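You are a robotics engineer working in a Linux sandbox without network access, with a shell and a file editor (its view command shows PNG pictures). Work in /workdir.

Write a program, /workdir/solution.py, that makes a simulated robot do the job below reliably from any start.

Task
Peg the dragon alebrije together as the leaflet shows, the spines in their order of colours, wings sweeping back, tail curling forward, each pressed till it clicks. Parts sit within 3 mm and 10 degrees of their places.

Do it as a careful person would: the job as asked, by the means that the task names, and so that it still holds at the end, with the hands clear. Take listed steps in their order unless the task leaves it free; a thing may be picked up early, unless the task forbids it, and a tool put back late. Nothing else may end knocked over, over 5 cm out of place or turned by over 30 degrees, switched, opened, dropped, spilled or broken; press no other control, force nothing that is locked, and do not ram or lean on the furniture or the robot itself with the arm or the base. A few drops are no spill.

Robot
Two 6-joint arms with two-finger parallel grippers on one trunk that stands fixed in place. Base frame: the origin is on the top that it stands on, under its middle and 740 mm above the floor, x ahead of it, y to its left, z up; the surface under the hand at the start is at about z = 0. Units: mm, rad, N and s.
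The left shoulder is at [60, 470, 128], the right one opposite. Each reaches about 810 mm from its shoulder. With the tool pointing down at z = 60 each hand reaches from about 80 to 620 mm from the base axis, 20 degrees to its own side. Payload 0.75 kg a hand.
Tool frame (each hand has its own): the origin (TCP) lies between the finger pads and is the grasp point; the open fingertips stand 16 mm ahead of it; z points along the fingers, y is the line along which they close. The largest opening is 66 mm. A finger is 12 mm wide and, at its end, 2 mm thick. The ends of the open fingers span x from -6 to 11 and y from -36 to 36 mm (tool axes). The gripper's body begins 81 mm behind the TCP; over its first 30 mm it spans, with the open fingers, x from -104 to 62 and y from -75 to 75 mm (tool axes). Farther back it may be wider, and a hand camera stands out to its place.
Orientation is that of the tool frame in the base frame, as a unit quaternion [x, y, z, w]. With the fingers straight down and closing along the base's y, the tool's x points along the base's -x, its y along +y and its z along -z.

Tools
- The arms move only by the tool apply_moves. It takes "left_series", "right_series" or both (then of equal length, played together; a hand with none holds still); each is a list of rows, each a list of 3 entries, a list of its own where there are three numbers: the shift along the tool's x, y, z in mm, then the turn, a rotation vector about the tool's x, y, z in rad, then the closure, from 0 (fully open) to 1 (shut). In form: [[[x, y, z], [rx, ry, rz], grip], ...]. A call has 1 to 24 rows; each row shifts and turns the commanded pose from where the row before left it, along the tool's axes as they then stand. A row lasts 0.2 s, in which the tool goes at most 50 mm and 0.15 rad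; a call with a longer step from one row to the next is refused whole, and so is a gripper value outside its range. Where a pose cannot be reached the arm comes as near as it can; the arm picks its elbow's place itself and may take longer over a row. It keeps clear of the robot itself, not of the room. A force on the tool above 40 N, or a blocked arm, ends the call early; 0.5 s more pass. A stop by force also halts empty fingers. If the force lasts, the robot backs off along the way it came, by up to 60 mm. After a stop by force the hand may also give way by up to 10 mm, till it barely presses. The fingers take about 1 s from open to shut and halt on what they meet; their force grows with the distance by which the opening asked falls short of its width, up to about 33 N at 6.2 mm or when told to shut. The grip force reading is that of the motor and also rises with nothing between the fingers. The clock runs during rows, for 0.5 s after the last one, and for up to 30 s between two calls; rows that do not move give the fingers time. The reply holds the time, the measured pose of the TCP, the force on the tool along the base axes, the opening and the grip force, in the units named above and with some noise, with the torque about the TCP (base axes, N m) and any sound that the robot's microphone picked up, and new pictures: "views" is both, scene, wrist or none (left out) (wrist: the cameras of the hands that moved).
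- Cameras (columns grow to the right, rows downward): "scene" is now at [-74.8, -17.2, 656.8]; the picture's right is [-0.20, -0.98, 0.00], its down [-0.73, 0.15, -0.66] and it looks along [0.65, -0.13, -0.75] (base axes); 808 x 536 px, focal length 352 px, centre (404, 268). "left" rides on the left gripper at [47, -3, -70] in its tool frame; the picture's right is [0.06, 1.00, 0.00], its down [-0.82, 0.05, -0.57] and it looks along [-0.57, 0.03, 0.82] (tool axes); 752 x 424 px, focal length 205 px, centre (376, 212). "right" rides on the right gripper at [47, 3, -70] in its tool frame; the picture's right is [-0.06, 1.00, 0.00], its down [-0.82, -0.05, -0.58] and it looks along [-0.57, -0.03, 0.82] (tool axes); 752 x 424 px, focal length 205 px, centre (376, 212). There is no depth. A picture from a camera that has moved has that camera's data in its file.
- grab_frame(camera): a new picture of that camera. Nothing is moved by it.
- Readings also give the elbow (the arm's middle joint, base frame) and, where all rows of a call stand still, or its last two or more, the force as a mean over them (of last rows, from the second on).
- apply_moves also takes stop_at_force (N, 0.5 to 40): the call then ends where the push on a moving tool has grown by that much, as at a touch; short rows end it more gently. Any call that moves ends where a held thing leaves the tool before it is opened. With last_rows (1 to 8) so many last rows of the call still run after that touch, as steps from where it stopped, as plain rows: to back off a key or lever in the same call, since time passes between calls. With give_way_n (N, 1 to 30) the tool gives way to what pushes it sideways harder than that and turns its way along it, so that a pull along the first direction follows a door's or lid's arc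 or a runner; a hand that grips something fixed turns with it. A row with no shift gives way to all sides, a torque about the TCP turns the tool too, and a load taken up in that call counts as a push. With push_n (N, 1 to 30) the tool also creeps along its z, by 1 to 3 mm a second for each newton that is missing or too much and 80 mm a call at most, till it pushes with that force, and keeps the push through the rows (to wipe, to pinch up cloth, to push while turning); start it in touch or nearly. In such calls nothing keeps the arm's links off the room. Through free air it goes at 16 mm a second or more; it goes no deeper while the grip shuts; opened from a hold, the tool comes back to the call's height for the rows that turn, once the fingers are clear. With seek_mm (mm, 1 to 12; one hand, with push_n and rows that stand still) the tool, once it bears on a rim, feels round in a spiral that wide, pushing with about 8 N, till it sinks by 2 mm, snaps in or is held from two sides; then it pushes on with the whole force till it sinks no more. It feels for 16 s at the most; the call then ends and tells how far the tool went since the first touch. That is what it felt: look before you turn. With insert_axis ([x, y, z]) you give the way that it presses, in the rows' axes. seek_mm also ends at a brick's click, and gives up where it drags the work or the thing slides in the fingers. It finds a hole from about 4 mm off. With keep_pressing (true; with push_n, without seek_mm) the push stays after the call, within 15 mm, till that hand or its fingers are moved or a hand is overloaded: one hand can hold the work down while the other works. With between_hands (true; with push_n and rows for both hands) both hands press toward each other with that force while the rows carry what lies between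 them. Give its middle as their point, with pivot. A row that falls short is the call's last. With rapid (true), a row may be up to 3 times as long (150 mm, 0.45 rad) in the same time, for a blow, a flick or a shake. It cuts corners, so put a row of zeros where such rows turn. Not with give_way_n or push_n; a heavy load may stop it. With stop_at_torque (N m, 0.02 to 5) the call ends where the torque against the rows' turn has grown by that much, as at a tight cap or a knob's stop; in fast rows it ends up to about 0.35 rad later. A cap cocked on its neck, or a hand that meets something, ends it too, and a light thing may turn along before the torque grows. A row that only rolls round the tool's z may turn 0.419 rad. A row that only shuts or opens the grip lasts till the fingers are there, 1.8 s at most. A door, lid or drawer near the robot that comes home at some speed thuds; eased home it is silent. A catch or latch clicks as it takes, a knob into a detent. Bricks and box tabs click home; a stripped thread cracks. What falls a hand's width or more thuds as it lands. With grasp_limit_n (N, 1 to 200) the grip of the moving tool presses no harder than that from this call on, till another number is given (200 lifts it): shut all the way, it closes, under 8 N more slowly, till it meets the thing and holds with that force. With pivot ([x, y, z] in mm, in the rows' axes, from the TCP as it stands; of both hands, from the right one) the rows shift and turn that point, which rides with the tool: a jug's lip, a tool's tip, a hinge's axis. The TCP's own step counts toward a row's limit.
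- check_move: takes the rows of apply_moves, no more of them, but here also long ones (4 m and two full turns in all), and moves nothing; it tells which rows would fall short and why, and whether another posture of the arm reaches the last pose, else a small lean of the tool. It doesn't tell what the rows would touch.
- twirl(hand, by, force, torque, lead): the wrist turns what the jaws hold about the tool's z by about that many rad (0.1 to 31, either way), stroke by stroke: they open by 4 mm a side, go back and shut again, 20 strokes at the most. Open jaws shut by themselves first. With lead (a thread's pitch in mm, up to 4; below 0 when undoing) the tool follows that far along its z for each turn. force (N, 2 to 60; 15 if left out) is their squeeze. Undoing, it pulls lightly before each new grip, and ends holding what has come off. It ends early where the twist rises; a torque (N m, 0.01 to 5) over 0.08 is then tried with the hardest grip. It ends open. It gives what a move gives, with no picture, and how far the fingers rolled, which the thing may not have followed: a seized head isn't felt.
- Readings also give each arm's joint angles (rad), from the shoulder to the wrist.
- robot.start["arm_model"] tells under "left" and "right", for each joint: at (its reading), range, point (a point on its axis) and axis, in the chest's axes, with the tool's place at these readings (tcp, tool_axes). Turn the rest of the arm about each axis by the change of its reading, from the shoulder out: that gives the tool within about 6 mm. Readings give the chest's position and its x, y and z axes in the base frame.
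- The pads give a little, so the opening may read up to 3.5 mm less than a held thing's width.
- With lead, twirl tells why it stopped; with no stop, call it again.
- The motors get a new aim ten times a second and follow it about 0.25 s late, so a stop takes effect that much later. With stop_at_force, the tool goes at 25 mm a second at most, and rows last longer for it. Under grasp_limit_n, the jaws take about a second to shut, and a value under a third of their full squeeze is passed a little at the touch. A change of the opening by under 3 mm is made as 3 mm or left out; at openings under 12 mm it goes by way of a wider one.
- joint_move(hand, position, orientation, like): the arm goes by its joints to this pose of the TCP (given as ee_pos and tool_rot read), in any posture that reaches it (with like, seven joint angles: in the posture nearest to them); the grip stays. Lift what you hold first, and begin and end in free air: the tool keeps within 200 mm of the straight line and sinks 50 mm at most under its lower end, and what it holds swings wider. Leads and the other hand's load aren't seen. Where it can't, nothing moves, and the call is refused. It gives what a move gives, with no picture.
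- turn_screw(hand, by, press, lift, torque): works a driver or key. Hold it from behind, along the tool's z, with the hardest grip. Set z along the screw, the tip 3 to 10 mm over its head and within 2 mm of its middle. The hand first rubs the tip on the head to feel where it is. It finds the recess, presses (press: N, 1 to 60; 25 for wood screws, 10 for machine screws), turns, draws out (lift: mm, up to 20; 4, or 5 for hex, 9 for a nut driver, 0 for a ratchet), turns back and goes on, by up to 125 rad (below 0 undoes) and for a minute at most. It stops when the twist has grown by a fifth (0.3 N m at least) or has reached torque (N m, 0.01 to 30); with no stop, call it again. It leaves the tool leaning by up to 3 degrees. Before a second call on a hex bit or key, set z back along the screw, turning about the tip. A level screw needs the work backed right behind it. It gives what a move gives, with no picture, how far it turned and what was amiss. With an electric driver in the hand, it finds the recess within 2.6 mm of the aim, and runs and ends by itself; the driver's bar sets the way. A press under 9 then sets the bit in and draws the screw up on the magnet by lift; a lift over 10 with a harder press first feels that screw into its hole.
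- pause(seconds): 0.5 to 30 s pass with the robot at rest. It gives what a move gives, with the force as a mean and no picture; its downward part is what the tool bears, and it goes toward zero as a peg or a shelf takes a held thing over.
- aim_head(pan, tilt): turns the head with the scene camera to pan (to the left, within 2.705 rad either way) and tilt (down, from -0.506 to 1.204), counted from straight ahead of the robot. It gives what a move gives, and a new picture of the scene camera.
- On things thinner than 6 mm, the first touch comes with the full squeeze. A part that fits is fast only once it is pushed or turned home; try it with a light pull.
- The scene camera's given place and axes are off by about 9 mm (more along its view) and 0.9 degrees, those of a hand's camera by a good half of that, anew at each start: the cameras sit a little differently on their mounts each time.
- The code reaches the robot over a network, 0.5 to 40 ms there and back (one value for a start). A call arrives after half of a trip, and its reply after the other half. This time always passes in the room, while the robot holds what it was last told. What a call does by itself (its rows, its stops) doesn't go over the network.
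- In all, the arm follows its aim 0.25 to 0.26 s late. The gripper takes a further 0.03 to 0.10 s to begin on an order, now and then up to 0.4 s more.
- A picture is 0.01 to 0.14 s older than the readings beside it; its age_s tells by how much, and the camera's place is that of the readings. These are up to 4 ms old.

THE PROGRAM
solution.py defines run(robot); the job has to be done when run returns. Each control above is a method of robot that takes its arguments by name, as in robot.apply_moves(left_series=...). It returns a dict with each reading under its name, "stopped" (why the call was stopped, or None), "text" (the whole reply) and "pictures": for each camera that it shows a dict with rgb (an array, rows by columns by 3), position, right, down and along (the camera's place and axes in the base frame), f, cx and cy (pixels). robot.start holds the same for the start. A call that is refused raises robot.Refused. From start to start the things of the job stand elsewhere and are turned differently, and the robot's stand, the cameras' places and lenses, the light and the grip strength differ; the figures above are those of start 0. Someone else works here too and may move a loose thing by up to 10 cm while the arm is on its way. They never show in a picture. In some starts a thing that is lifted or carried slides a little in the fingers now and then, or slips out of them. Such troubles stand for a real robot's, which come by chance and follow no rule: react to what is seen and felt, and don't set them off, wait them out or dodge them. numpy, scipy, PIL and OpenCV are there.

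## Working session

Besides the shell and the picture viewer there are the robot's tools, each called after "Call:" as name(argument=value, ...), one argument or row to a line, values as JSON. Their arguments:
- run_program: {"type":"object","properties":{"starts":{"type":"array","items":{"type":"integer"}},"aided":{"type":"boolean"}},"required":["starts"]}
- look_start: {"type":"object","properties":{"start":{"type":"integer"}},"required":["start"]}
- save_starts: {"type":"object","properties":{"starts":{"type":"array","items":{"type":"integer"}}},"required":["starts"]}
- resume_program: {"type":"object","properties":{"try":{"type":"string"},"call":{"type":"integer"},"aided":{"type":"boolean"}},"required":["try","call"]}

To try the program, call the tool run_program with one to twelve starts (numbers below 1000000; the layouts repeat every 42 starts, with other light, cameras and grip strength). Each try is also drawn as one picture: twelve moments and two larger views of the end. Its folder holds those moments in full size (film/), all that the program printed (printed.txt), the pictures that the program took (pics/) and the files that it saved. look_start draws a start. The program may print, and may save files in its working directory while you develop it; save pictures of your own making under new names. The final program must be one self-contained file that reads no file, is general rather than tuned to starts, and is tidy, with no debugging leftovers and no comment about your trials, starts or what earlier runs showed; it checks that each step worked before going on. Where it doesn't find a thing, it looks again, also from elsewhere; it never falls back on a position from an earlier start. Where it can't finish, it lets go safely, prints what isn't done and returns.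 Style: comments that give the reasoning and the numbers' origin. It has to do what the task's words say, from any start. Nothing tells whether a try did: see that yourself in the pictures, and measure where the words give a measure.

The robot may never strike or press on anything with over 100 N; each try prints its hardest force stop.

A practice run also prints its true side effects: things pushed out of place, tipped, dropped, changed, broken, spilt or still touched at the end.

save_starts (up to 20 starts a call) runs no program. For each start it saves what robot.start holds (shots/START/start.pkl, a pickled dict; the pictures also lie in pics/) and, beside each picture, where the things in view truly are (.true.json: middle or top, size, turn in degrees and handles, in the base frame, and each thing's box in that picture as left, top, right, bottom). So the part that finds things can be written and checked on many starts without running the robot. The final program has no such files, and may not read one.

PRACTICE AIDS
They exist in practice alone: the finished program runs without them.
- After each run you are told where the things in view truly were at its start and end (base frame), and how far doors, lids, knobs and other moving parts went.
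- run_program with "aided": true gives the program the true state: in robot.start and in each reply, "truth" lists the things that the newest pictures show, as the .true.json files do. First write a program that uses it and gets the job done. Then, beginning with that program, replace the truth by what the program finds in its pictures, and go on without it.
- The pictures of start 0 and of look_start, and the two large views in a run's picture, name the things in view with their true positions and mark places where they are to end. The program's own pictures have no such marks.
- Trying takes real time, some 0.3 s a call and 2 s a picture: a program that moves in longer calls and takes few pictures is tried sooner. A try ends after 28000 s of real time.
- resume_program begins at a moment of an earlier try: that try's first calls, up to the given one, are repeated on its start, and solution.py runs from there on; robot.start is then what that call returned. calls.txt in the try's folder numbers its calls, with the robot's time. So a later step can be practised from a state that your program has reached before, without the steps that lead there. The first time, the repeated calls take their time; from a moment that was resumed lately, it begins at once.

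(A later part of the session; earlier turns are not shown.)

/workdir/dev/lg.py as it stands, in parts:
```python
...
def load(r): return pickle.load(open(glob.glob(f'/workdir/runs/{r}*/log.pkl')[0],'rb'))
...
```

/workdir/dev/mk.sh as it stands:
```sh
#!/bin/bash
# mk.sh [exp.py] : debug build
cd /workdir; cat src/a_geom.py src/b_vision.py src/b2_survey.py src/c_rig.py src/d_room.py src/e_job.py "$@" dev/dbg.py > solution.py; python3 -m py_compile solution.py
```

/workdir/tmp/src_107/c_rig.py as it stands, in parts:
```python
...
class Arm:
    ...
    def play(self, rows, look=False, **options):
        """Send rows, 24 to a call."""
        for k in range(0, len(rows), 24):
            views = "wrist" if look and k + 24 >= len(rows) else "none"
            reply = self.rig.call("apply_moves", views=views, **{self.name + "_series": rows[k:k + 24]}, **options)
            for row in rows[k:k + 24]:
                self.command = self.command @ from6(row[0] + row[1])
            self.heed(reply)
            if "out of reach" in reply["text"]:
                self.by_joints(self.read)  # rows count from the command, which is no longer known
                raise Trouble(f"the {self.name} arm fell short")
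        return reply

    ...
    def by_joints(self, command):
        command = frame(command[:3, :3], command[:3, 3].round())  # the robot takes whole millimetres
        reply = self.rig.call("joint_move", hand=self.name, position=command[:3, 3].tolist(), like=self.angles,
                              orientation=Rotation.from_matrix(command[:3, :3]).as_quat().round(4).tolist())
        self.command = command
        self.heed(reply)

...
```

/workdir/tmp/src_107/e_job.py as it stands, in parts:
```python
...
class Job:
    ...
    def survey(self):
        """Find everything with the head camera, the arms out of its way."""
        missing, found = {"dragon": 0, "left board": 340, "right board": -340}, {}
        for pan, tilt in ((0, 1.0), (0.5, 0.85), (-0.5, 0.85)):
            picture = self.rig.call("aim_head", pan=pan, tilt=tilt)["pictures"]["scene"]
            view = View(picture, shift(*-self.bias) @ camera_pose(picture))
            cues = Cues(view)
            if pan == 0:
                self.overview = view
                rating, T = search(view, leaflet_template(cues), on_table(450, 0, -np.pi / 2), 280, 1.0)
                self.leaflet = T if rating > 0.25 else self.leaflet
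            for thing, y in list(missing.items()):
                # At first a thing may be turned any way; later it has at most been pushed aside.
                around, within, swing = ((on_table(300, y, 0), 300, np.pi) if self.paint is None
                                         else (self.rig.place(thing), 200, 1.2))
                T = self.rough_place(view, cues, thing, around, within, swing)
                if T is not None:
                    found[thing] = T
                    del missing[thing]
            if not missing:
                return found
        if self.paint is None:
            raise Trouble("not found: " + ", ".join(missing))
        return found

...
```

Call:
run_program(
  starts=[1087,1088,1089,1090,1091,1092,1093,1094,1095,1096,1097,1098],
)

```text
start 1087: the program ran to its end; ended at 880 s after 592 calls; force stops 0; side effects: none; picture: runs/107_start1087/film.png
truly, at the start (base frame, mm): dragon body middle [276.0, -98.0, 62.0], turned -127.0 degrees; red spine middle [276.0, 280.0, 28.0], turned -53.0 degrees; orange spine middle [243.0, 224.0, 31.0], turned -53.0 degrees; yellow spine middle [336.0, 200.0, 34.0], turned -53.0 degrees; green spine middle [303.0, 144.0, 35.0], turned -53.0 degrees; blue spine middle [213.0, 264.0, 34.0], turned -53.0 degrees; purple spine middle [306.0, 240.0, 31.0], turned -53.0 degrees; pink spine middle [273.0, 184.0, 28.0], turned -53.0 degrees; white horn middle [328.0, -444.0, 34.0], turned -79.0 degrees; yellow ear middle [309.0, -346.0, 39.0], turned -79.0 degrees; orange wing middle [354.0, -370.0, 56.0], turned -79.0 degrees; white horn middle [338.0, -493.0, 34.0], turned -79.0 degrees; yellow ear middle [319.0, -395.0, 39.0], turned -79.0 degrees;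 orange wing middle [394.0, -362.0, 56.0], turned -79.0 degrees; green tail middle [400.0, -473.0, 63.0], turned -79.0 degrees; wing drying board middle [358.0, -413.0, 9.0], turned -79.0 degrees
truly, at the end (base frame, mm): dragon body middle [162.0, -17.0, 62.0], turned 27.0 degrees; red spine middle [129.0, -34.0, 96.0], turned 27.0 degrees; orange spine middle [151.0, -23.0, 101.0], turned 27.0 degrees; yellow spine middle [172.0, -12.0, 104.0], turned 27.0 degrees; green spine middle [194.0, -1.0, 105.0], turned 27.0 degrees; blue spine middle [216.0, 10.0, 103.0], turned 27.0 degrees; purple spine middle [238.0, 22.0, 99.0], turned 27.0 degrees; pink spine middle [260.0, 33.0, 94.0], turned 27.0 degrees; white horn middle [48.0, -60.0, 137.0], turned 30.0 degrees; yellow ear middle [77.0, -38.0, 145.0], turned 27.0 degrees; orange wing middle [355.0, -368.0, 56.0], turned -79.0 degrees; white horn middle [60.0, -84.0, 137.0], turned 29.0 degrees; yellow ear middle [95.0, -74.0, 145.0], turned 27.0 degrees; orange wing middle [394.0, -360.0, 56.0], turned -79.0 degrees; green tail middle [401.0, -471.0, 63.0], turned -79.0 degrees; wing drying board middle [358.0, -411.0, 9.0], turned -79.0 degrees
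tail: the right arm fell short
tail: the right arm fell short
tail: the right arm fell short
tail: the right arm fell short
tail: the right arm fell short
tail: the robot refused a move (it found no way there; nothing moved)
tail: the right arm fell short
tail: the right arm fell short
Not done: tail, wing, wing

start 1088: the program ran to its end; ended at 838 s after 594 calls; force stops 0; side effects: none; picture: runs/107_start1088/film.png
truly, at the start (base frame, mm): dragon body middle [314.0, 95.0, 62.0], turned -161.0 degrees; red spine middle [295.0, 435.0, 28.0], turned -54.0 degrees; orange spine middle [262.0, 379.0, 31.0], turned -54.0 degrees; yellow spine middle [355.0, 355.0, 34.0], turned -54.0 degrees; green spine middle [321.0, 299.0, 35.0], turned -54.0 degrees; blue spine middle [232.0, 420.0, 34.0], turned -54.0 degrees; purple spine middle [325.0, 395.0, 31.0], turned -54.0 degrees; pink spine middle [292.0, 339.0, 28.0], turned -54.0 degrees; white horn middle [237.0, -349.0, 34.0], turned -67.0 degrees; yellow ear middle [198.0, -257.0, 39.0], turned -67.0 degrees; orange wing middle [248.0, -271.0, 56.0], turned -67.0 degrees; white horn middle [256.0, -395.0, 34.0], turned -67.0 degrees; yellow ear middle [218.0, -303.0, 39.0], turned -67.0 degrees; orange wing middle [284.0, -256.0, 56.0], turned -67.0 degrees; green tail middle [313.0, -363.0, 63.0], turned -67.0 degrees; spine drying board middle [301.0, 377.0, 9.0], turned -54.0 degrees
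truly, at the end (base frame, mm): dragon body middle [341.0, -90.0, 62.0], turned 150.0 degrees; red spine middle [374.0, -108.0, 96.0], turned 151.0 degrees; orange spine middle [352.0, -96.0, 101.0], turned 150.0 degrees; yellow spine middle [331.0, -84.0, 104.0], turned 151.0 degrees; green spine middle [310.0, -72.0, 105.0], turned 150.0 degrees; blue spine middle [288.0, -60.0, 103.0], turned 150.0 degrees; purple spine middle [267.0, -48.0, 99.0], turned 150.0 degrees; pink spine middle [246.0, -36.0, 94.0], turned 150.0 degrees; white horn middle [440.0, -161.0, 137.0], turned 151.0 degrees; yellow ear middle [406.0, -149.0, 145.0], turned 150.0 degrees; orange wing middle [341.0, -56.0, 125.0], turned 150.0 degrees; white horn middle [453.0, -138.0, 137.0], turned 146.0 degrees; yellow ear middle [425.0, -115.0, 145.0], turned 151.0 degrees; orange wing middle [312.0, -107.0, 125.0], turned 150.0 degrees; green tail middle [206.0, -13.0, 124.0], turned 151.0 degrees; spine drying board middle [305.0, 377.0, 9.0], turned -53.0 degrees
All parts have clicked home.

start 1089: the program ran to its end; ended at 863 s after 590 calls; force stops 0; side effects: none; picture: runs/107_start1089/film.png
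truly, at the start (base frame, mm): dragon body middle [241.0, -72.0, 62.0], turned -158.0 degrees; red spine middle [353.0, 280.0, 28.0], turned -126.0 degrees; orange spine middle [290.0, 295.0, 31.0], turned -126.0 degrees; yellow spine middle [294.0, 199.0, 34.0], turned -126.0 degrees; green spine middle [231.0, 214.0, 35.0], turned -126.0 degrees; blue spine middle [319.0, 335.0, 34.0], turned -126.0 degrees; purple spine middle [324.0, 239.0, 31.0], turned -126.0 degrees; pink spine middle [260.0, 254.0, 28.0], turned -126.0 degrees; white horn middle [352.0, -370.0, 34.0], turned -70.0 degrees; yellow ear middle [318.0, -276.0, 39.0], turned -70.0 degrees; orange wing middle [366.0, -293.0, 56.0], turned -70.0 degrees; white horn middle [369.0, -417.0, 34.0], turned -70.0 degrees; yellow ear middle [335.0, -323.0, 39.0], turned -70.0 degrees; orange wing middle [404.0, -279.0, 56.0], turned -70.0 degrees; green tail middle [427.0, -388.0, 63.0], turned -70.0 degrees; wing drying board middle [376.0, -335.0, 9.0], turned -70.0 degrees
truly, at the end (base frame, mm): dragon body middle [229.0, -56.0, 62.0], turned 141.0 degrees; red spine middle [258.0, -80.0, 96.0], turned 141.0 degrees; orange spine middle [239.0, -64.0, 101.0], turned 141.0 degrees; yellow spine middle [220.0, -48.0, 104.0], turned 141.0 degrees; green spine middle [201.0, -33.0, 105.0], turned 141.0 degrees; blue spine middle [182.0, -17.0, 103.0], turned 141.0 degrees; purple spine middle [163.0, -2.0, 99.0], turned 141.0 degrees; pink spine middle [144.0, 14.0, 94.0], turned 141.0 degrees; white horn middle [314.0, -143.0, 137.0], turned 135.0 degrees; yellow ear middle [282.0, -126.0, 145.0], turned 141.0 degrees; orange wing middle [235.0, -23.0, 125.0], turned 141.0 degrees; white horn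 middle [331.0, -123.0, 137.0], turned 146.0 degrees; yellow ear middle [308.0, -95.0, 145.0], turned 141.0 degrees; orange wing middle [198.0, -68.0, 125.0], turned 140.0 degrees; green tail middle [109.0, 43.0, 124.0], turned 140.0 degrees; wing drying board middle [377.0, -333.0, 9.0], turned -70.0 degrees
All parts have clicked home.

start 1090: the program ran to its end; ended at 992 s after 697 calls; force stops 0; side effects: none; picture: runs/107_start1090/film.png
truly, at the start (base frame, mm): dragon body middle [232.0, 41.0, 62.0], turned 147.0 degrees; red spine middle [263.0, 423.0, 28.0], turned -100.0 degrees; orange spine middle [199.0, 408.0, 31.0], turned -100.0 degrees; yellow spine middle [246.0, 324.0, 34.0], turned -100.0 degrees; green spine middle [182.0, 310.0, 35.0], turned -100.0 degrees; blue spine middle [208.0, 458.0, 34.0], turned -100.0 degrees; purple spine middle [254.0, 373.0, 31.0], turned -100.0 degrees; pink spine middle [191.0, 359.0, 28.0], turned -100.0 degrees; white horn middle [177.0, -262.0, 34.0], turned -126.0 degrees; yellow ear middle [235.0, -180.0, 39.0], turned -126.0 degrees; orange wing middle [249.0, -230.0, 56.0], turned -126.0 degrees; white horn middle [148.0, -302.0, 34.0], turned -126.0 degrees; yellow ear middle [206.0, -221.0, 39.0], turned -126.0 degrees; orange wing middle [281.0, -253.0, 56.0], turned -126.0 degrees; green tail middle [205.0, -334.0, 63.0], turned -126.0 degrees; spine drying board middle [225.0, 379.0, 9.0], turned -100.0 degrees
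truly, at the end (base frame, mm): dragon body middle [235.0, -14.0, 62.0], turned 157.0 degrees; red spine middle [269.0, -29.0, 96.0], turned 157.0 degrees; orange spine middle [247.0, -19.0, 101.0], turned 157.0 degrees; yellow spine middle [224.0, -10.0, 104.0], turned 157.0 degrees; green spine middle [202.0, 0.0, 105.0], turned 157.0 degrees; blue spine middle [179.0, 9.0, 103.0], turned 157.0 degrees; purple spine middle [157.0, 19.0, 99.0], turned 157.0 degrees; pink spine middle [134.0, 28.0, 94.0], turned 156.0 degrees; white horn middle [341.0, -74.0, 137.0], turned 160.0 degrees; yellow ear middle [306.0, -66.0, 145.0], turned 157.0 degrees; orange wing middle [231.0, 19.0, 125.0], turned 157.0 degrees; white horn middle [352.0, -49.0, 137.0], turned 162.0 degrees; yellow ear middle [321.0, -29.0, 145.0], turned 157.0 degrees; orange wing middle [208.0, -35.0, 125.0], turned 157.0 degrees; green tail middle [92.0, 46.0, 124.0], turned 158.0 degrees; spine drying board middle [241.0, 378.0, 9.0], turned -100.0 degrees
wing: the wing has shifted in the fingers
All parts have clicked home.

start 1091: the program ran to its end; ended at 884 s after 628 calls; force stops 0; side effects: none; picture: runs/107_start1091/film.png
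truly, at the start (base frame, mm): dragon body middle [221.0, -112.0, 62.0], turned -69.0 degrees; red spine middle [411.0, 265.0, 28.0], turned -103.0 degrees; orange spine middle [347.0, 254.0, 31.0], turned -103.0 degrees; yellow spine middle [389.0, 168.0, 34.0], turned -103.0 degrees; green spine middle [325.0, 156.0, 35.0], turned -103.0 degrees; blue spine middle [358.0, 303.0, 34.0], turned -103.0 degrees; purple spine middle [400.0, 216.0, 31.0], turned -103.0 degrees; pink spine middle [336.0, 205.0, 28.0], turned -103.0 degrees; white horn middle [273.0, -438.0, 34.0], turned -115.0 degrees; yellow ear middle [316.0, -348.0, 39.0], turned -115.0 degrees; orange wing middle [338.0, -394.0, 56.0], turned -115.0 degrees; white horn middle [251.0, -483.0, 34.0], turned -115.0 degrees; yellow ear middle [294.0, -393.0, 39.0], turned -115.0 degrees; orange wing middle [374.0, -411.0, 56.0], turned -115.0 degrees; green tail middle [313.0, -504.0, 63.0], turned -115.0 degrees; wing drying board middle [315.0, -431.0, 9.0], turned -115.0 degrees
truly, at the end (base frame, mm): dragon body middle [115.0, -109.0, 62.0], turned 58.0 degrees; red spine middle [95.0, -141.0, 96.0], turned 57.0 degrees; orange spine middle [108.0, -120.0, 101.0], turned 58.0 degrees; yellow spine middle [121.0, -99.0, 104.0], turned 58.0 degrees; green spine middle [134.0, -79.0, 105.0], turned 58.0 degrees; blue spine middle [147.0, -58.0, 103.0], turned 58.0 degrees; purple spine middle [160.0, -37.0, 99.0], turned 58.0 degrees; pink spine middle [173.0, -16.0, 94.0], turned 58.0 degrees; white horn middle [39.0, -205.0, 137.0], turned 63.0 degrees; yellow ear middle [53.0, -171.0, 145.0], turned 58.0 degrees; orange wing middle [148.0, -111.0, 125.0], turned 58.0 degrees; white horn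 middle [62.0, -219.0, 137.0], turned 54.0 degrees; yellow ear middle [87.0, -192.0, 145.0], turned 58.0 degrees; orange wing middle [99.0, -80.0, 125.0], turned 58.0 degrees; green tail middle [197.0, 22.0, 124.0], turned 58.0 degrees; wing drying board middle [317.0, -429.0, 9.0], turned -116.0 degrees
All parts have clicked home.

start 1092: the program ran to its end; ended at 824 s after 573 calls; force stops 0; side effects: none; picture: runs/107_start1092/film.png
truly, at the start (base frame, mm): dragon body middle [364.0, -81.0, 62.0], turned 84.0 degrees; red spine middle [256.0, 304.0, 28.0], turned -65.0 degrees; orange spine middle [212.0, 256.0, 31.0], turned -65.0 degrees; yellow spine middle [298.0, 213.0, 34.0], turned -65.0 degrees; green spine middle [254.0, 165.0, 35.0], turned -65.0 degrees; blue spine middle [191.0, 301.0, 34.0], turned -65.0 degrees; purple spine middle [277.0, 258.0, 31.0], turned -65.0 degrees; pink spine middle [233.0, 210.0, 28.0], turned -65.0 degrees; white horn middle [274.0, -415.0, 34.0], turned -75.0 degrees; yellow ear middle [248.0, -319.0, 39.0], turned -75.0 degrees; orange wing middle [295.0, -340.0, 56.0], turned -75.0 degrees; white horn middle [287.0, -464.0, 34.0], turned -75.0 degrees; yellow ear middle [261.0, -367.0, 39.0], turned -75.0 degrees; orange wing middle [333.0, -329.0, 56.0], turned -75.0 degrees; green tail middle [348.0, -439.0, 63.0], turned -75.0 degrees; wing drying board middle [301.0, -382.0, 9.0], turned -75.0 degrees
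truly, at the end (base frame, mm): dragon body middle [128.0, -94.0, 62.0], turned 59.0 degrees; red spine middle [108.0, -126.0, 96.0], turned 59.0 degrees; orange spine middle [121.0, -105.0, 101.0], turned 59.0 degrees; yellow spine middle [134.0, -84.0, 104.0], turned 59.0 degrees; green spine middle [146.0, -63.0, 105.0], turned 59.0 degrees; blue spine middle [159.0, -42.0, 103.0], turned 59.0 degrees; purple spine middle [172.0, -21.0, 99.0], turned 59.0 degrees; pink spine middle [184.0, 0.0, 94.0], turned 59.0 degrees; white horn middle [53.0, -191.0, 137.0], turned 59.0 degrees; yellow ear middle [66.0, -157.0, 145.0], turned 59.0 degrees; orange wing middle [161.0, -95.0, 125.0], turned 59.0 degrees; white horn middle [76.0, -205.0, 137.0], turned 64.0 degrees; yellow ear middle [101.0, -178.0, 145.0], turned 59.0 degrees; orange wing middle [111.0, -65.0, 125.0], turned 59.0 degrees; green tail middle [208.0, 38.0, 124.0], turned 59.0 degrees; wing drying board middle [303.0, -378.0, 9.0], turned -76.0 degrees
All parts have clicked home.

start 1093: the program ran to its end; ended at 923 s after 640 calls; force stops 0; side effects: none; picture: runs/107_start1093/film.png
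truly, at the start (base frame, mm): dragon body middle [179.0, 27.0, 62.0], turned -81.0 degrees; red spine middle [268.0, 387.0, 28.0], turned -92.0 degrees; orange spine middle [207.0, 364.0, 31.0], turned -92.0 degrees; yellow spine middle [265.0, 287.0, 34.0], turned -92.0 degrees; green spine middle [204.0, 264.0, 35.0], turned -92.0 degrees; blue spine middle [209.0, 414.0, 34.0], turned -92.0 degrees; purple spine middle [266.0, 337.0, 31.0], turned -92.0 degrees; pink spine middle [205.0, 314.0, 28.0], turned -92.0 degrees; white horn middle [434.0, -317.0, 34.0], turned -68.0 degrees; yellow ear middle [396.0, -225.0, 39.0], turned -68.0 degrees; orange wing middle [445.0, -240.0, 56.0], turned -68.0 degrees; white horn middle [453.0, -364.0, 34.0], turned -68.0 degrees; yellow ear middle [415.0, -271.0, 39.0], turned -68.0 degrees; orange wing middle [482.0, -224.0, 56.0], turned -68.0 degrees; green tail middle [510.0, -332.0, 63.0], turned -68.0 degrees; leaflet middle [588.0, 88.0, 133.0], turned -82.0 degrees
truly, at the end (base frame, mm): dragon body middle [130.0, -106.0, 62.0], turned 61.0 degrees; red spine middle [112.0, -139.0, 96.0], turned 61.0 degrees; orange spine middle [124.0, -117.0, 101.0], turned 61.0 degrees; yellow spine middle [136.0, -96.0, 104.0], turned 61.0 degrees; green spine middle [147.0, -74.0, 105.0], turned 61.0 degrees; blue spine middle [159.0, -52.0, 103.0], turned 62.0 degrees; purple spine middle [171.0, -31.0, 99.0], turned 62.0 degrees; pink spine middle [182.0, -9.0, 94.0], turned 62.0 degrees; white horn middle [60.0, -206.0, 137.0], turned 63.0 degrees; yellow ear middle [72.0, -171.0, 145.0], turned 61.0 degrees; orange wing middle [164.0, -105.0, 125.0], turned 61.0 degrees; white horn middle [84.0, -219.0, 137.0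], turned 57.0 degrees; yellow ear middle [107.0, -190.0, 145.0], turned 62.0 degrees; orange wing middle [112.0, -77.0, 125.0], turned 62.0 degrees; green tail middle [204.0, 30.0, 124.0], turned 61.0 degrees; spine drying board middle [253.0, 331.0, 9.0], turned -92.0 degrees
All parts have clicked home.

start 1094: the program ran to its end; ended at 911 s after 630 calls; force stops 0; side effects: none; picture: runs/107_start1094/film.png
truly, at the start (base frame, mm): dragon body middle [203.0, -167.0, 62.0], turned 176.0 degrees; red spine middle [314.0, 269.0, 28.0], turned -76.0 degrees; orange spine middle [262.0, 231.0, 31.0], turned -76.0 degrees; yellow spine middle [338.0, 172.0, 34.0], turned -76.0 degrees; green spine middle [286.0, 133.0, 35.0], turned -76.0 degrees; blue spine middle [250.0, 279.0, 34.0], turned -76.0 degrees; purple spine middle [326.0, 221.0, 31.0], turned -76.0 degrees; pink spine middle [274.0, 182.0, 28.0], turned -76.0 degrees; white horn middle [279.0, -418.0, 34.0], turned -74.0 degrees; yellow ear middle [251.0, -322.0, 39.0], turned -74.0 degrees; orange wing middle [299.0, -342.0, 56.0], turned -74.0 degrees; white horn middle [292.0, -466.0, 34.0], turned -74.0 degrees; yellow ear middle [265.0, -370.0, 39.0], turned -74.0 degrees; orange wing middle [337.0, -331.0, 56.0], turned -74.0 degrees; green tail middle [353.0, -441.0, 63.0], turned -74.0 degrees; wing drying board middle [305.0, -384.0, 9.0], turned -74.0 degrees
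truly, at the end (base frame, mm): dragon body middle [227.0, -68.0, 62.0], turned 134.0 degrees; red spine middle [253.0, -95.0, 96.0], turned 134.0 degrees; orange spine middle [236.0, -77.0, 101.0], turned 133.0 degrees; yellow spine middle [219.0, -59.0, 104.0], turned 133.0 degrees; green spine middle [202.0, -42.0, 105.0], turned 134.0 degrees; blue spine middle [185.0, -24.0, 103.0], turned 134.0 degrees; purple spine middle [168.0, -6.0, 99.0], turned 134.0 degrees; pink spine middle [151.0, 12.0, 94.0], turned 133.0 degrees; white horn middle [301.0, -165.0, 137.0], turned 132.0 degrees; yellow ear middle [271.0, -143.0, 145.0], turned 134.0 degrees; orange wing middle [237.0, -36.0, 125.0], turned 134.0 degrees; white horn middle [321.0, -146.0, 137.0], turned 131.0 degrees; yellow ear middle [300.0, -116.0, 145.0], turned 134.0 degrees; orange wing middle [195.0, -76.0, 125.0], turned 134.0 degrees; green tail middle [120.0, 44.0, 124.0], turned 134.0 degrees; wing drying board middle [308.0, -381.0, 9.0], turned -74.0 degrees
All parts have clicked home.

start 1095: the program ran to its end; ended at 1064 s after 726 calls; force stops 0; side effects: none; picture: runs/107_start1095/film.png
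truly, at the start (base frame, mm): dragon body middle [241.0, -11.0, 62.0], turned -166.0 degrees; red spine middle [277.0, 299.0, 28.0], turned -76.0 degrees; orange spine middle [225.0, 260.0, 31.0], turned -76.0 degrees; yellow spine middle [301.0, 202.0, 34.0], turned -76.0 degrees; green spine middle [249.0, 163.0, 35.0], turned -76.0 degrees; blue spine middle [212.0, 308.0, 34.0], turned -76.0 degrees; purple spine middle [289.0, 250.0, 31.0], turned -76.0 degrees; pink spine middle [237.0, 211.0, 28.0], turned -76.0 degrees; white horn middle [209.0, -376.0, 34.0], turned -59.0 degrees; yellow ear middle [158.0, -291.0, 39.0], turned -59.0 degrees; orange wing middle [208.0, -298.0, 56.0], turned -59.0 degrees; white horn middle [235.0, -419.0, 34.0], turned -59.0 degrees; yellow ear middle [183.0, -334.0, 39.0], turned -59.0 degrees; orange wing middle [243.0, -277.0, 56.0], turned -59.0 degrees; green tail middle [287.0, -379.0, 63.0], turned -59.0 degrees; wing drying board middle [226.0, -337.0, 9.0], turned -59.0 degrees
truly, at the end (base frame, mm): dragon body middle [242.0, -50.0, 62.0], turned 149.0 degrees; red spine middle [275.0, -70.0, 96.0], turned 149.0 degrees; orange spine middle [254.0, -57.0, 101.0], turned 149.0 degrees; yellow spine middle [233.0, -44.0, 104.0], turned 149.0 degrees; green spine middle [212.0, -32.0, 105.0], turned 148.0 degrees; blue spine middle [191.0, -19.0, 103.0], turned 148.0 degrees; purple spine middle [170.0, -6.0, 99.0], turned 148.0 degrees; pink spine middle [149.0, 6.0, 94.0], turned 148.0 degrees; white horn middle [340.0, -125.0, 137.0], turned 139.0 degrees; yellow ear middle [305.0, -112.0, 145.0], turned 149.0 degrees; orange wing middle [243.0, -17.0, 125.0], turned 149.0 degrees; white horn middle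 [353.0, -101.0, 137.0], turned 145.0 degrees; yellow ear middle [326.0, -77.0, 145.0], turned 149.0 degrees; orange wing middle [213.0, -67.0, 125.0], turned 149.0 degrees; green tail middle [110.0, 30.0, 124.0], turned 149.0 degrees; wing drying board middle [231.0, -329.0, 9.0], turned -59.0 degrees
All parts have clicked home.

start 1096: the program ran to its end; ended at 982 s after 672 calls; force stops 0; side effects: none; picture: runs/107_start1096/film.png
truly, at the start (base frame, mm): dragon body middle [240.0, 33.0, 62.0], turned 144.0 degrees; red spine middle [294.0, 367.0, 28.0], turned -119.0 degrees; orange spine middle [229.0, 374.0, 31.0], turned -119.0 degrees; yellow spine middle [245.0, 279.0, 34.0], turned -119.0 degrees; green spine middle [181.0, 286.0, 35.0], turned -119.0 degrees; blue spine middle [253.0, 418.0, 34.0], turned -119.0 degrees; purple spine middle [269.0, 323.0, 31.0], turned -119.0 degrees; pink spine middle [205.0, 330.0, 28.0], turned -119.0 degrees; white horn middle [246.0, -330.0, 34.0], turned -105.0 degrees; yellow ear middle [272.0, -233.0, 39.0], turned -105.0 degrees; orange wing middle [302.0, -275.0, 56.0], turned -105.0 degrees; white horn middle [233.0, -378.0, 34.0], turned -105.0 degrees; yellow ear middle [259.0, -282.0, 39.0], turned -105.0 degrees; orange wing middle [341.0, -285.0, 56.0], turned -105.0 degrees; green tail middle [298.0, -388.0, 63.0], turned -105.0 degrees; leaflet middle [543.0, 118.0, 133.0], turned -96.0 degrees
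truly, at the end (base frame, mm): dragon body middle [244.0, -33.0, 62.0], turned 150.0 degrees; red spine middle [276.0, -52.0, 96.0], turned 150.0 degrees; orange spine middle [255.0, -39.0, 101.0], turned 150.0 degrees; yellow spine middle [234.0, -27.0, 104.0], turned 150.0 degrees; green spine middle [212.0, -15.0, 105.0], turned 150.0 degrees; blue spine middle [191.0, -3.0, 103.0], turned 150.0 degrees; purple spine middle [170.0, 9.0, 99.0], turned 150.0 degrees; pink spine middle [149.0, 21.0, 94.0], turned 150.0 degrees; white horn middle [343.0, -105.0, 137.0], turned 146.0 degrees; yellow ear middle [308.0, -93.0, 145.0], turned 150.0 degrees; orange wing middle [244.0, 0.0, 125.0], turned 150.0 degrees; white horn middle [356.0, -81.0, 137.0], turned 147.0 degrees; yellow ear middle [328.0, -58.0, 145.0], turned 150.0 degrees; orange wing middle [215.0, -50.0, 125.0], turned 150.0 degrees; green tail middle [109.0, 44.0, 124.0], turned 150.0 degrees; spine drying board middle [244.0, 337.0, 9.0], turned -119.0 degrees
tail: the tail has shifted in the fingers
wing: the wing has shifted in the fingers
All parts have clicked home.

start 1097: the program ran to its end; ended at 840 s after 579 calls; force stops 0; side effects: none; picture: runs/107_start1097/film.png
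truly, at the start (base frame, mm): dragon body middle [291.0, -23.0, 62.0], turned 79.0 degrees; red spine middle [270.0, 381.0, 28.0], turned -105.0 degrees; orange spine middle [206.0, 372.0, 31.0], turned -105.0 degrees; yellow spine middle [245.0, 284.0, 34.0], turned -105.0 degrees; green spine middle [181.0, 275.0, 35.0], turned -105.0 degrees; blue spine middle [219.0, 420.0, 34.0], turned -105.0 degrees; purple spine middle [258.0, 333.0, 31.0], turned -105.0 degrees; pink spine middle [194.0, 323.0, 28.0], turned -105.0 degrees; white horn middle [224.0, -388.0, 34.0], turned -67.0 degrees; yellow ear middle [186.0, -296.0, 39.0], turned -67.0 degrees; orange wing middle [235.0, -311.0, 56.0], turned -67.0 degrees; white horn middle [244.0, -435.0, 34.0], turned -67.0 degrees; yellow ear middle [205.0, -342.0, 39.0], turned -67.0 degrees; orange wing middle [272.0, -295.0, 56.0], turned -67.0 degrees; green tail middle [301.0, -402.0, 63.0], turned -67.0 degrees; leaflet middle [587.0, -30.0, 133.0], turned -82.0 degrees
truly, at the end (base frame, mm): dragon body middle [278.0, -102.0, 62.0], turned 127.0 degrees; red spine middle [300.0, -132.0, 96.0], turned 127.0 degrees; orange spine middle [286.0, -112.0, 101.0], turned 126.0 degrees; yellow spine middle [271.0, -92.0, 104.0], turned 127.0 degrees; green spine middle [256.0, -73.0, 105.0], turned 127.0 degrees; blue spine middle [242.0, -53.0, 103.0], turned 126.0 degrees; purple spine middle [227.0, -33.0, 99.0], turned 126.0 degrees; pink spine middle [213.0, -14.0, 94.0], turned 127.0 degrees; white horn middle [340.0, -207.0, 137.0], turned 128.0 degrees; yellow ear middle [313.0, -182.0, 145.0], turned 127.0 degrees; orange wing middle [291.0, -71.0, 125.0], turned 127.0 degrees; white horn middle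 [361.0, -191.0, 137.0], turned 130.0 degrees; yellow ear middle [345.0, -158.0, 145.0], turned 126.0 degrees; orange wing middle [245.0, -106.0, 125.0], turned 126.0 degrees; green tail middle [186.0, 23.0, 124.0], turned 127.0 degrees; wing drying board middle [248.0, -351.0, 9.0], turned -66.0 degrees
All parts have clicked home.

start 1098: the program ran to its end; ended at 827 s after 573 calls; force stops 0; side effects: none; picture: runs/107_start1098/film.png
truly, at the start (base frame, mm): dragon body middle [296.0, 48.0, 62.0], turned 103.0 degrees; red spine middle [341.0, 402.0, 28.0], turned -87.0 degrees; orange spine middle [283.0, 374.0, 31.0], turned -87.0 degrees; yellow spine middle [347.0, 302.0, 34.0], turned -87.0 degrees; green spine middle [288.0, 274.0, 35.0], turned -87.0 degrees; blue spine middle [280.0, 424.0, 34.0], turned -87.0 degrees; purple spine middle [344.0, 352.0, 31.0], turned -87.0 degrees; pink spine middle [285.0, 324.0, 28.0], turned -87.0 degrees; white horn middle [147.0, -324.0, 34.0], turned -55.0 degrees; yellow ear middle [91.0, -242.0, 39.0], turned -55.0 degrees; orange wing middle [142.0, -246.0, 56.0], turned -55.0 degrees; white horn middle [176.0, -365.0, 34.0], turned -55.0 degrees; yellow ear middle [119.0, -283.0, 39.0], turned -55.0 degrees; orange wing middle [175.0, -223.0, 56.0], turned -55.0 degrees; green tail middle [225.0, -322.0, 63.0], turned -55.0 degrees; spine drying board middle [314.0, 351.0, 9.0], turned -87.0 degrees
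truly, at the end (base frame, mm): dragon body middle [294.0, -94.0, 62.0], turned 126.0 degrees; red spine middle [316.0, -124.0, 96.0], turned 126.0 degrees; orange spine middle [302.0, -105.0, 101.0], turned 126.0 degrees; yellow spine middle [288.0, -85.0, 104.0], turned 126.0 degrees; green spine middle [273.0, -65.0, 105.0], turned 126.0 degrees; blue spine middle [259.0, -45.0, 103.0], turned 126.0 degrees; purple spine middle [244.0, -25.0, 99.0], turned 126.0 degrees; pink spine middle [230.0, -5.0, 94.0], turned 126.0 degrees; white horn middle [355.0, -200.0, 137.0], turned 125.0 degrees; yellow ear middle [328.0, -175.0, 145.0], turned 126.0 degrees; orange wing middle [308.0, -64.0, 125.0], turned 126.0 degrees; white horn middle [377.0, -184.0, 137.0], turned 126.0 degrees; yellow ear middle [361.0, -152.0, 145.0], turned 126.0 degrees; orange wing middle [261.0, -98.0, 125.0], turned 126.0 degrees; green tail middle [203.0, 31.0, 124.0], turned 126.0 degrees; spine drying board middle [319.0, 350.0, 9.0], turned -87.0 degrees
All parts have clicked home.
```

```bash
cd /workdir; tail -n 75 runs/107_start1087/calls.txt | sed 's/ s / /;s/apply_moves/A/;s/joint_move/J/;s/aim_head/H/' | tr '\n' ';' | head -c 1500; echo; python3 - <<'P'
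import json,glob,numpy as np
for f in sorted(glob.glob('runs/107_start1087/pics/*.json'))[-26:]:
    d=json.load(open(f));print(f.split('/')[-1][:-5],np.round(d.get('position',[0,0,0])).astype(int).tolist(),np.round(d.get('along',[0,0,0]),2).tolist(),end='; ')
P
```

```text
509 714.6 J;510 715.3 J;511 716.1 J;512 717.2 A;513 718.9 A;514 721.6 A;515 722.7 A;516 723.8 A;517 724.5 J;518 725.3 J;519 727.0 A;520 735.7 A;521 737.2 A;522 741.9 A;523 744.2 A;524 745.0 J;525 745.7 A;526 746.4 J;527 751.5 A;528 752.5 H;529 755.5 A;530 760.2 A;531 762.5 A;532 763.2 J;533 763.9 A;534 764.6 J;535 769.7 A;536 770.7 H;537 773.8 A;538 778.5 A;539 780.7 A;540 781.5 J;541 782.2 A;542 782.9 J;543 788.0 A;544 789.0 H;545 792.0 A;546 796.7 A;547 799.0 A;548 799.7 J;549 800.4 A;550 801.1 J;551 806.2 A;552 807.2 H;553 810.2 A;554 814.9 A;555 817.2 A;556 817.9 J;557 818.7 A;558 819.4 J;559 824.7 A;560 825.7 H;561 828.8 A;562 833.4 A;563 835.7 A;564 836.5 J;565 837.2 A;566 842.7 A;567 843.4 A;568 844.4 H;569 847.7 A;570 852.4 A;571 854.6 A;572 855.4 J;573 856.1 A;574 856.9 J;575 862.1 A;576 863.1 H;577 866.3 A;578 871.0 A;579 873.3 A;580 874.0 J;581 874.7 A;582 875.4 J;583 880.5 A;
486_right [328, -436, 206] [-0.07, 0.57, -0.82]; 487_right [186, -26, 307] [-0.56, -0.09, -0.82]; 489_right [186, -25, 262] [-0.56, -0.1, -0.82]; 509_right [300, -302, 236] [0.12, -0.57, -0.81]; 511_right [300, -301, 166] [0.11, -0.57, -0.81]; 514_right [301, -300, 127] [0.12, -0.57, -0.82]; 517_right [302, -299, 206] [0.12, -0.57, -0.82]; 519_right [92, -3, 304] [0.58, 0.12, -0.81]; 521_right [91, -5, 253] [0.57, 0.11, -0.81]; 552_left [399, 48, 210] [-0.6, -0.19, -0.78]; 569_left [320, 70, 225] [-0.52, -0.34, -0.78]; 572_right [-29, -106, 232] [0.71, 0.36, -0.61]; 580_scene [-83, 0, 644] [0.54, -0.0, -0.84]; 582_right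 [-27, -106, 234] [0.71, 0.36, -0.61]; 589_scene [-83, 0, 644] [0.54, -0.0, -0.84]; 591_right [-27, -106, 233] [0.71, 0.36, -0.6]; 598_scene [-83, 0, 644] [0.54, -0.0, -0.84]; 600_right [-28, -106, 234] [0.71, 0.36, -0.61]; 607_scene [-83, 0, 644] [0.54, -0.0, -0.84]; 609_right [-29, -106, 233] [0.71, 0.36, -0.61]; 616_scene [-83, 0, 644] [0.54, -0.0, -0.84]; 618_right [-28, -106, 234] [0.71, 0.36, -0.61]; 626_scene [-83, 0, 644] [0.54, -0.0, -0.84]; 628_right [-26, -106, 244] [0.71, 0.36, -0.61]; 635_scene [-83, 0, 644] [0.54, -0.0, -0.84]; 637_right [-28, -107, 234] [0.71, 0.36, -0.6]; 
```

View /workdir/runs/107_start1087/film.png

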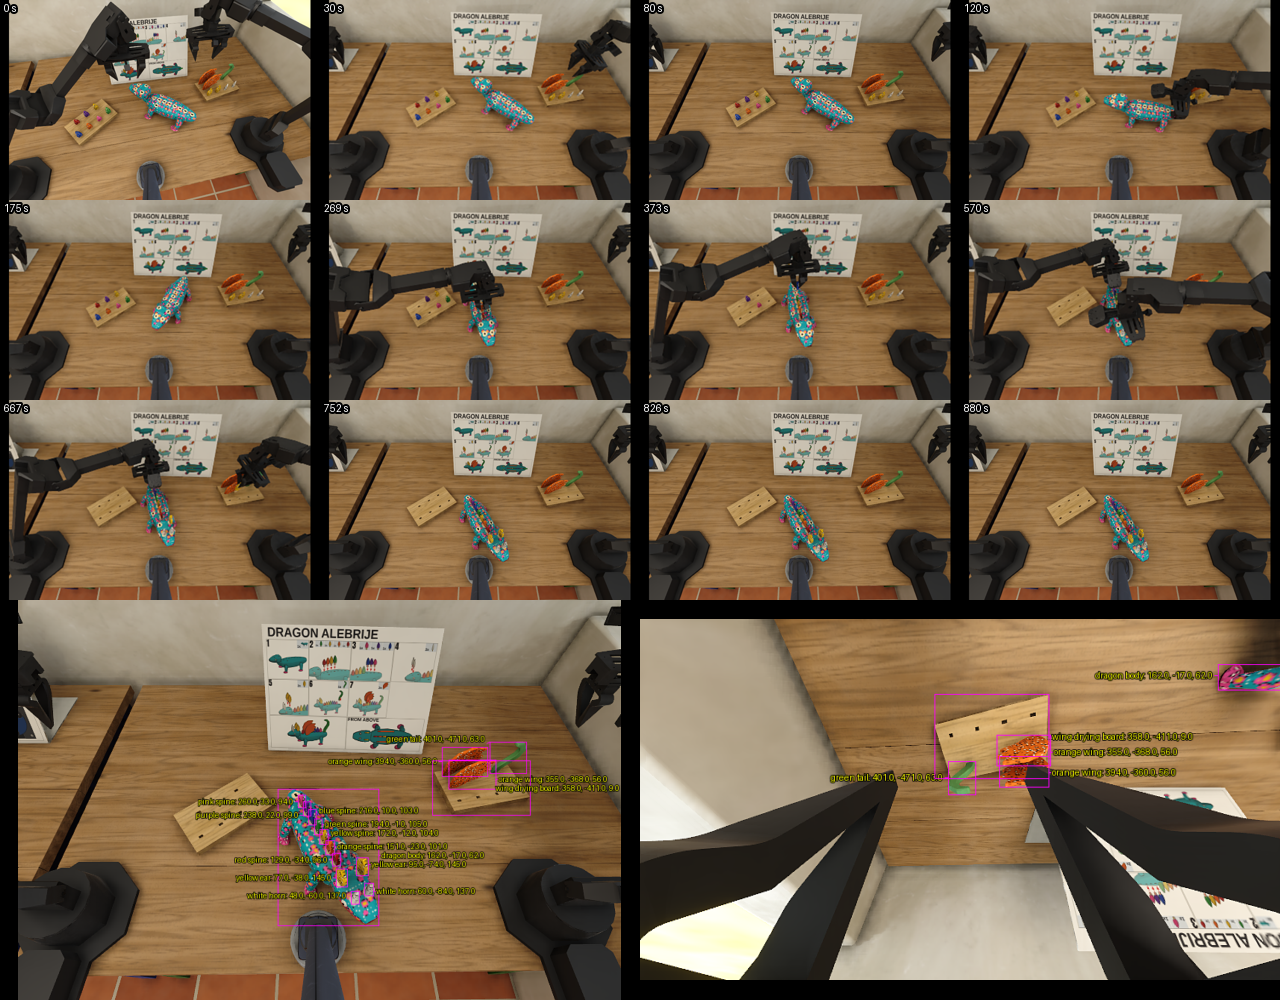

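```bash
cd /workdir && sed -n '/^def placed/,$p' src/d_room.py
```

```text
def placed(T, balls):
    return np.c_[carry(T, balls[:, :3]), balls[:, 3]]


def string_of_balls(a, b, radius):
    count = int(np.linalg.norm(np.subtract(b, a)) / (0.7 * radius)) + 2
    return np.c_[np.linspace(a, b, count), np.full(count, radius)]


DRAGON = np.array([[x, 0, ridge - width + 3, width] for x, width, ridge in SECTIONS]
                  + [[x, side * y, z, radius] for x in (-35, 100) for side in (-1, 1)
                     for y, z, radius in ((54, 8, 18), (42, 35, 16))])  # feet and legs
BOARD_BALLS = np.c_[lattice(np.linspace(-91, 91, 14), np.linspace(-51, 51, 8)), np.full((112, 2), 9.0)]
# The sheet is 420 mm wide and 265 mm high and leans back by a quarter of that.
LEAFLET = np.array([[x, 0.25 * z + 10, z, 14] for x, z in lattice(np.linspace(-200, 200, 23), np.linspace(10, 255, 15))]
                   + [[x, y, 20, 20] for x, y in lattice((-190, 190), range(30, 190, 25))])
POLE = np.r_[string_of_balls((0, 0, 30), (-70, 0, 600), 30), [[0, 0, 0, 55]]]
# From side views of the hand, in its frame: x from and to, half width in y (beyond the opening, for the first two), z.
HAND = np.array([[-14, 14, 13, -5, 18], [-33, 33, 25, -70, -5], [-26, 26, 78, -100, -68], [24, 76, 24, -110, -58],
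                 [-118, -25, 36, -135, -86], [-42, 42, 42, -235, -95]], float)


def from_hand(T, points, opening):
    width = HAND[:, 2] + opening / 2 * (np.arange(len(HAND)) < 2)
    low, high = np.c_[HAND[:, 0], -width, HAND[:, 3]], np.c_[HAND[:, 1], width, HAND[:, 4]]
    p = carry(inv(T), points)[:, None]
    return np.linalg.norm(p - np.clip(p, low, high), axis=2).min(1)


def foot_clearance(arm, T, opening):
    """The robot keeps the hand out of a dome round the arm's own foot; its size is what check_move tells."""
    return from_hand(T, [[*arm.shoulder[:2], 9]], opening)[0] - 121


def clearance(arm, T, balls, opening=30.0):
    """Least distance (mm) from the hand at a pose, and from its arm, to the balls."""
    distance, joints = from_hand(T, balls[:, :3], opening), arm.links(T)
    for a, b in zip(joints, joints[1:]):
        share = np.clip((balls[:, :3] - a) @ (b - a) / ((b - a) @ (b - a)), 0, 1)
        distance = np.minimum(distance, np.linalg.norm(balls[:, :3] - a - share[:, None] * (b - a), axis=1) - 40)
    return (distance - balls[:, 3]).min()


def room_at(arm, T, balls):
    """Clearance, with the room that the joints have left counted in at 150 mm a radian."""
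    return min(clearance(arm, T, balls), 150 * arm.slack(T))


def arm_balls(arm, T):
    shoulder, elbow, wrist = arm.links(T)
    hand = np.r_[string_of_balls((0, 0, -35), (0, 0, -200), 48), string_of_balls((0, -55, -85), (0, 55, -85), 28),
                 string_of_balls((50, 0, -85), (-85, 0, -110), 36)]
    return np.r_[placed(T, hand), string_of_balls(shoulder, elbow, 45), string_of_balls(elbow, wrist, 42)]


# Where the body is narrow enough for the fingers: the rump and the snout, with the camera on the outer side.
RUMP, SNOUT = shift(132, 0, 62) @ turn(z=np.pi) @ DOWN, shift(-139, 0, 96) @ DOWN
SNOUT_LEANING = shift(-143, 0, 96) @ turn(y=-0.3) @ DOWN  # away from the horns
BACK = shift(136, 0, 94) @ turn(z=np.pi) @ DOWN  # the fingertips on top of the rump, beside the tail's slot


def fork(grasp):
    """The opening that just nips an end with the pads' leading edges. Shut fingers would squeeze it out like a pip."""
    return 2 * np.interp(grasp[0, 3] - 6 * np.sign(grasp[0, 3]), *SECTIONS[:, :2].T) - 3.5


def axle(grasp):
    """The x about which the dragon turns when an end is moved sideways.

    Its feet rub round x = 25, some 85 mm from there on average; that puts the pivot beyond this middle.
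    """
    return 25 - 85 ** 2 / (grasp[0, 3] - 25)


def plan_slide(start, low, tall, holds, wanted, fault):
    """Cheapest way to slide the dragon to a good place, as a list of ((arm, grasp), poses); None if there is none.

    Both ends taper, so a pinch there neither pulls nor twists: the dragon is steered like a wheelbarrow.
    The body has to keep off the low balls, the hand off the tall ones. wanted(poses) gives a
    rough extra cost of ending at many places at once; fault(pose) adds what only a slow test shows.
    """
    cell, origin = np.array([12, 12, 2 * np.pi / 48]), (24, 30, 0)
    first = np.array([start[0, 3], start[1, 3], yaw_of(start)])
    grid = on_table(*np.moveaxis((np.moveaxis(np.indices((49, 61, 48)), 0, -1) - origin) * cell + first, -1, 0))
    floor = lattice(range(-200, 800, 5), range(-700, 700, 5))

    def spot(p):
        return np.moveaxis(grid[..., :2, :2] @ p[:2] + grid[..., :2, 3], -1, 0)

    def distance_map(balls):
        room = np.full(len(floor), np.inf)
        for ball in balls:
            room = np.minimum(room, np.hypot(*(floor - ball[:2]).T) - ball[3])
        return lambda u, v: ndimage.map_coordinates(room.reshape(280, 200), [v / 5 + 140, u / 5 + 40], order=1)

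    to_low, to_tall = distance_map(low), distance_map(tall)
    # The table's front edge lies just behind the pole.
    room = np.min([np.minimum(to_low(*spot(ball)), spot(ball)[0] + 10) - ball[3] for ball in DRAGON], axis=0)
    toll = np.where(room > min(8, room[origin] - 5), 1 + np.maximum(35 - room, 0) / 6, np.inf)
    toll[[0, -1]] = toll[:, [0, -1]] = np.inf
    tolls = []
    for arm, grasp in holds:
        below, beside = to_low(*spot(grasp[:2, 3])), to_tall(*spot(carry(grasp, [0, 0, -90])))
        free = (arm.slack(grid @ grasp) > 0.1) & (arm.slack(grid @ shift(z=50) @ grasp) > 0)
        free &= np.hypot(*(spot(grasp[:2, 3]).T - arm.shoulder[:2]).T) > 200
        # The fingers stay above the boards, and the hand reaches 78 mm to the side.
        free &= (below > min(45, below[origin] - 5)) & (beside > np.clip(beside[origin] - 5, 60, 88))
        tolls.append(np.where(free, toll, np.inf))
    tolls, pivots = np.array(tolls), np.array([axle(grasp) for _, grasp in holds])

    # A search in waves that keeps the cheapest arrival in each cell. Rows are x, y, yaw, hold, cost, parent.
    # Costs are in mm of sliding: a step of yaw swings the hand by 25 mm, and a new grip counts as 200.
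    def key_of(rows):
        index = np.rint([rows[:, 3], *((rows[:, :3] - first) / cell + origin).T]).astype(int)
        return np.ravel_multi_index(index, tolls.shape, ("clip", "clip", "clip", "wrap"))

    nodes, best = np.zeros((0, 6)), np.full(tolls.size, np.inf)
    wave, lengths = np.array([[*first, k, 0, -1] for k in range(len(holds))]), 1.0
    while len(wave):
        key = key_of(wave)
        wave[:, 4] += lengths * tolls.ravel()[key]
        order = np.argsort(wave[:, 4])
        order = order[np.unique(key[order], return_index=True)[1]]
        order = order[wave[order, 4] < np.minimum(best[key[order]] - 5, 2500)]
        best[key[order]] = wave[order, 4]
        x, y, yaw, hold, cost = wave[order, :5].T
        parent, pivot = len(nodes) + np.arange(len(order)), pivots[hold.astype(int)]
        nodes = np.r_[nodes, wave[order]]
        wave, lengths = [np.c_[x, y, yaw, 0 * x + k, cost + 200, parent] for k in range(len(holds))], [1] * len(holds)
        for push, turned in ((3, 1), (3, -1), (20, 0), (20, 1), (20, -1)):  # some push keeps the end in the fork
            new = yaw + turned * cell[2]
            way = pivot * (np.exp(1j * yaw) - np.exp(1j * new)) + np.sign(pivot) * push * np.exp(0.5j * (yaw + new))
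            wave.append(np.c_[x + way.real, y + way.imag, new, hold, cost, parent])
            lengths.append(np.hypot(push, 25 * turned))
        wave, lengths = np.concatenate(wave), np.repeat(lengths, len(order))
    total = nodes[:, 4] + wanted(on_table(*nodes[:, :3].T)) + 12 * (tolls.ravel()[key_of(nodes)] - 1)
    order = np.argsort(total)
    order = order[np.sort(np.unique(key_of(nodes[order]) % toll.size, return_index=True)[1])]
    least, last = np.inf, None
    for candidate in order[:1500]:
        if total[candidate] >= least:
            break
        exact = total[candidate] + fault(on_table(*nodes[candidate, :3]))
        if exact < least:
            least, last = exact, candidate
    if last is None:
        return None
    legs = []
    while nodes[last, 5] >= 0:
        node, last = nodes[last], int(nodes[last, 5])
        if node[3] == nodes[last, 3]:
            if not legs or legs[0][0] is not holds[int(node[3])]:
                legs.insert(0, (holds[int(node[3])], []))
            legs[0][1].insert(0, on_table(*node[:3]))
    return legs
```

```bash
cd /workdir && cat > dev/r9.py <<'P'
def run(robot):
    print(robot.start['text'][:900])
P
bash dev/mk.sh dev/r9.py
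```

```text
(no output)
```

Call:
resume_program(
  try="107_start1087",
  call=525,
)

```text
start 1087: the program ran to its end; ended at 746 s after 0 calls; force stops 0; side effects: none; picture: runs/108_start1087/film.png
truly, at the start (base frame, mm): dragon body middle [276.0, -98.0, 62.0], turned -127.0 degrees; red spine middle [276.0, 280.0, 28.0], turned -53.0 degrees; orange spine middle [243.0, 224.0, 31.0], turned -53.0 degrees; yellow spine middle [336.0, 200.0, 34.0], turned -53.0 degrees; green spine middle [303.0, 144.0, 35.0], turned -53.0 degrees; blue spine middle [213.0, 264.0, 34.0], turned -53.0 degrees; purple spine middle [306.0, 240.0, 31.0], turned -53.0 degrees; pink spine middle [273.0, 184.0, 28.0], turned -53.0 degrees; white horn middle [328.0, -444.0, 34.0], turned -79.0 degrees; yellow ear middle [309.0, -346.0, 39.0], turned -79.0 degrees; orange wing middle [354.0, -370.0, 56.0], turned -79.0 degrees; white horn middle [338.0, -493.0, 34.0], turned -79.0 degrees; yellow ear middle [319.0, -395.0, 39.0], turned -79.0 degrees; orange wing middle [394.0, -362.0, 56.0], turned -79.0 degrees; green tail middle [400.0, -473.0, 63.0], turned -79.0 degrees; wing drying board middle [358.0, -413.0, 9.0], turned -79.0 degrees
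truly, at the end (base frame, mm): dragon body middle [162.0, -17.0, 62.0], turned 27.0 degrees; red spine middle [129.0, -34.0, 96.0], turned 27.0 degrees; orange spine middle [151.0, -23.0, 101.0], turned 27.0 degrees; yellow spine middle [172.0, -12.0, 104.0], turned 27.0 degrees; green spine middle [194.0, -1.0, 105.0], turned 27.0 degrees; blue spine middle [216.0, 10.0, 103.0], turned 27.0 degrees; purple spine middle [238.0, 22.0, 99.0], turned 27.0 degrees; pink spine middle [260.0, 33.0, 94.0], turned 27.0 degrees; white horn middle [48.0, -60.0, 137.0], turned 30.0 degrees; yellow ear middle [77.0, -38.0, 145.0], turned 27.0 degrees; orange wing middle [355.0, -368.0, 56.0], turned -79.0 degrees; white horn middle [60.0, -84.0, 137.0], turned 29.0 degrees; yellow ear middle [95.0, -74.0, 145.0], turned 27.0 degrees; orange wing middle [394.0, -360.0, 56.0], turned -79.0 degrees; green tail middle [401.0, -471.0, 63.0], turned -79.0 degrees; spine drying board middle [287.0, 219.0, 9.0], turned -52.0 degrees
time: 745.7
left_ee_pos: [292.1, 464.1, 294.1]
left_tool_rot: [0.017, 0.999, -0.029, -0.008]
left_force: [1.4, 0.2, -1.5]
left_ft_torque: [0.06, -0.17, 0.03]
left_grip_width: 65.5
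left_finger_force: 0.1
left_joint angles: [-0.023, -0.384, 0.0, 1.737, 0.058, 1.808, -0.045]
left_elbow: [3.0, 468.9, 428.0]
right_ee_pos: [32.5, -72.2, 106.9]
right_tool_rot: [-0.244, 0.957, 0.052, 0.149]
right_force: [-0.1, 0.9, 4.2]
right_ft_torque: [-0.17, -0.02, -0.06]
right_grip_width: 65.8
right_finger_force: 0.0
right_joint angles: [1.784, 0.127, 0.0, 1.857, -0.335, 1.061, 1.435]
right_elbow: [38.8, -375.0, 418.0]
right hand out of reach, approached as far as the arm can: row 1 (row 1: the arm would meet the robot's body; short by 7.0 mm and 0.0 rad)
right joints allow a turn about the tool's z of: [0.0, 0.0]
chest position: [-0.1, 0.1, 128.0]
chest axes: [[1.0, 0.0, 0.0], [0.0, 1.0, 0.0], [0.0, 0.0, 1.
```

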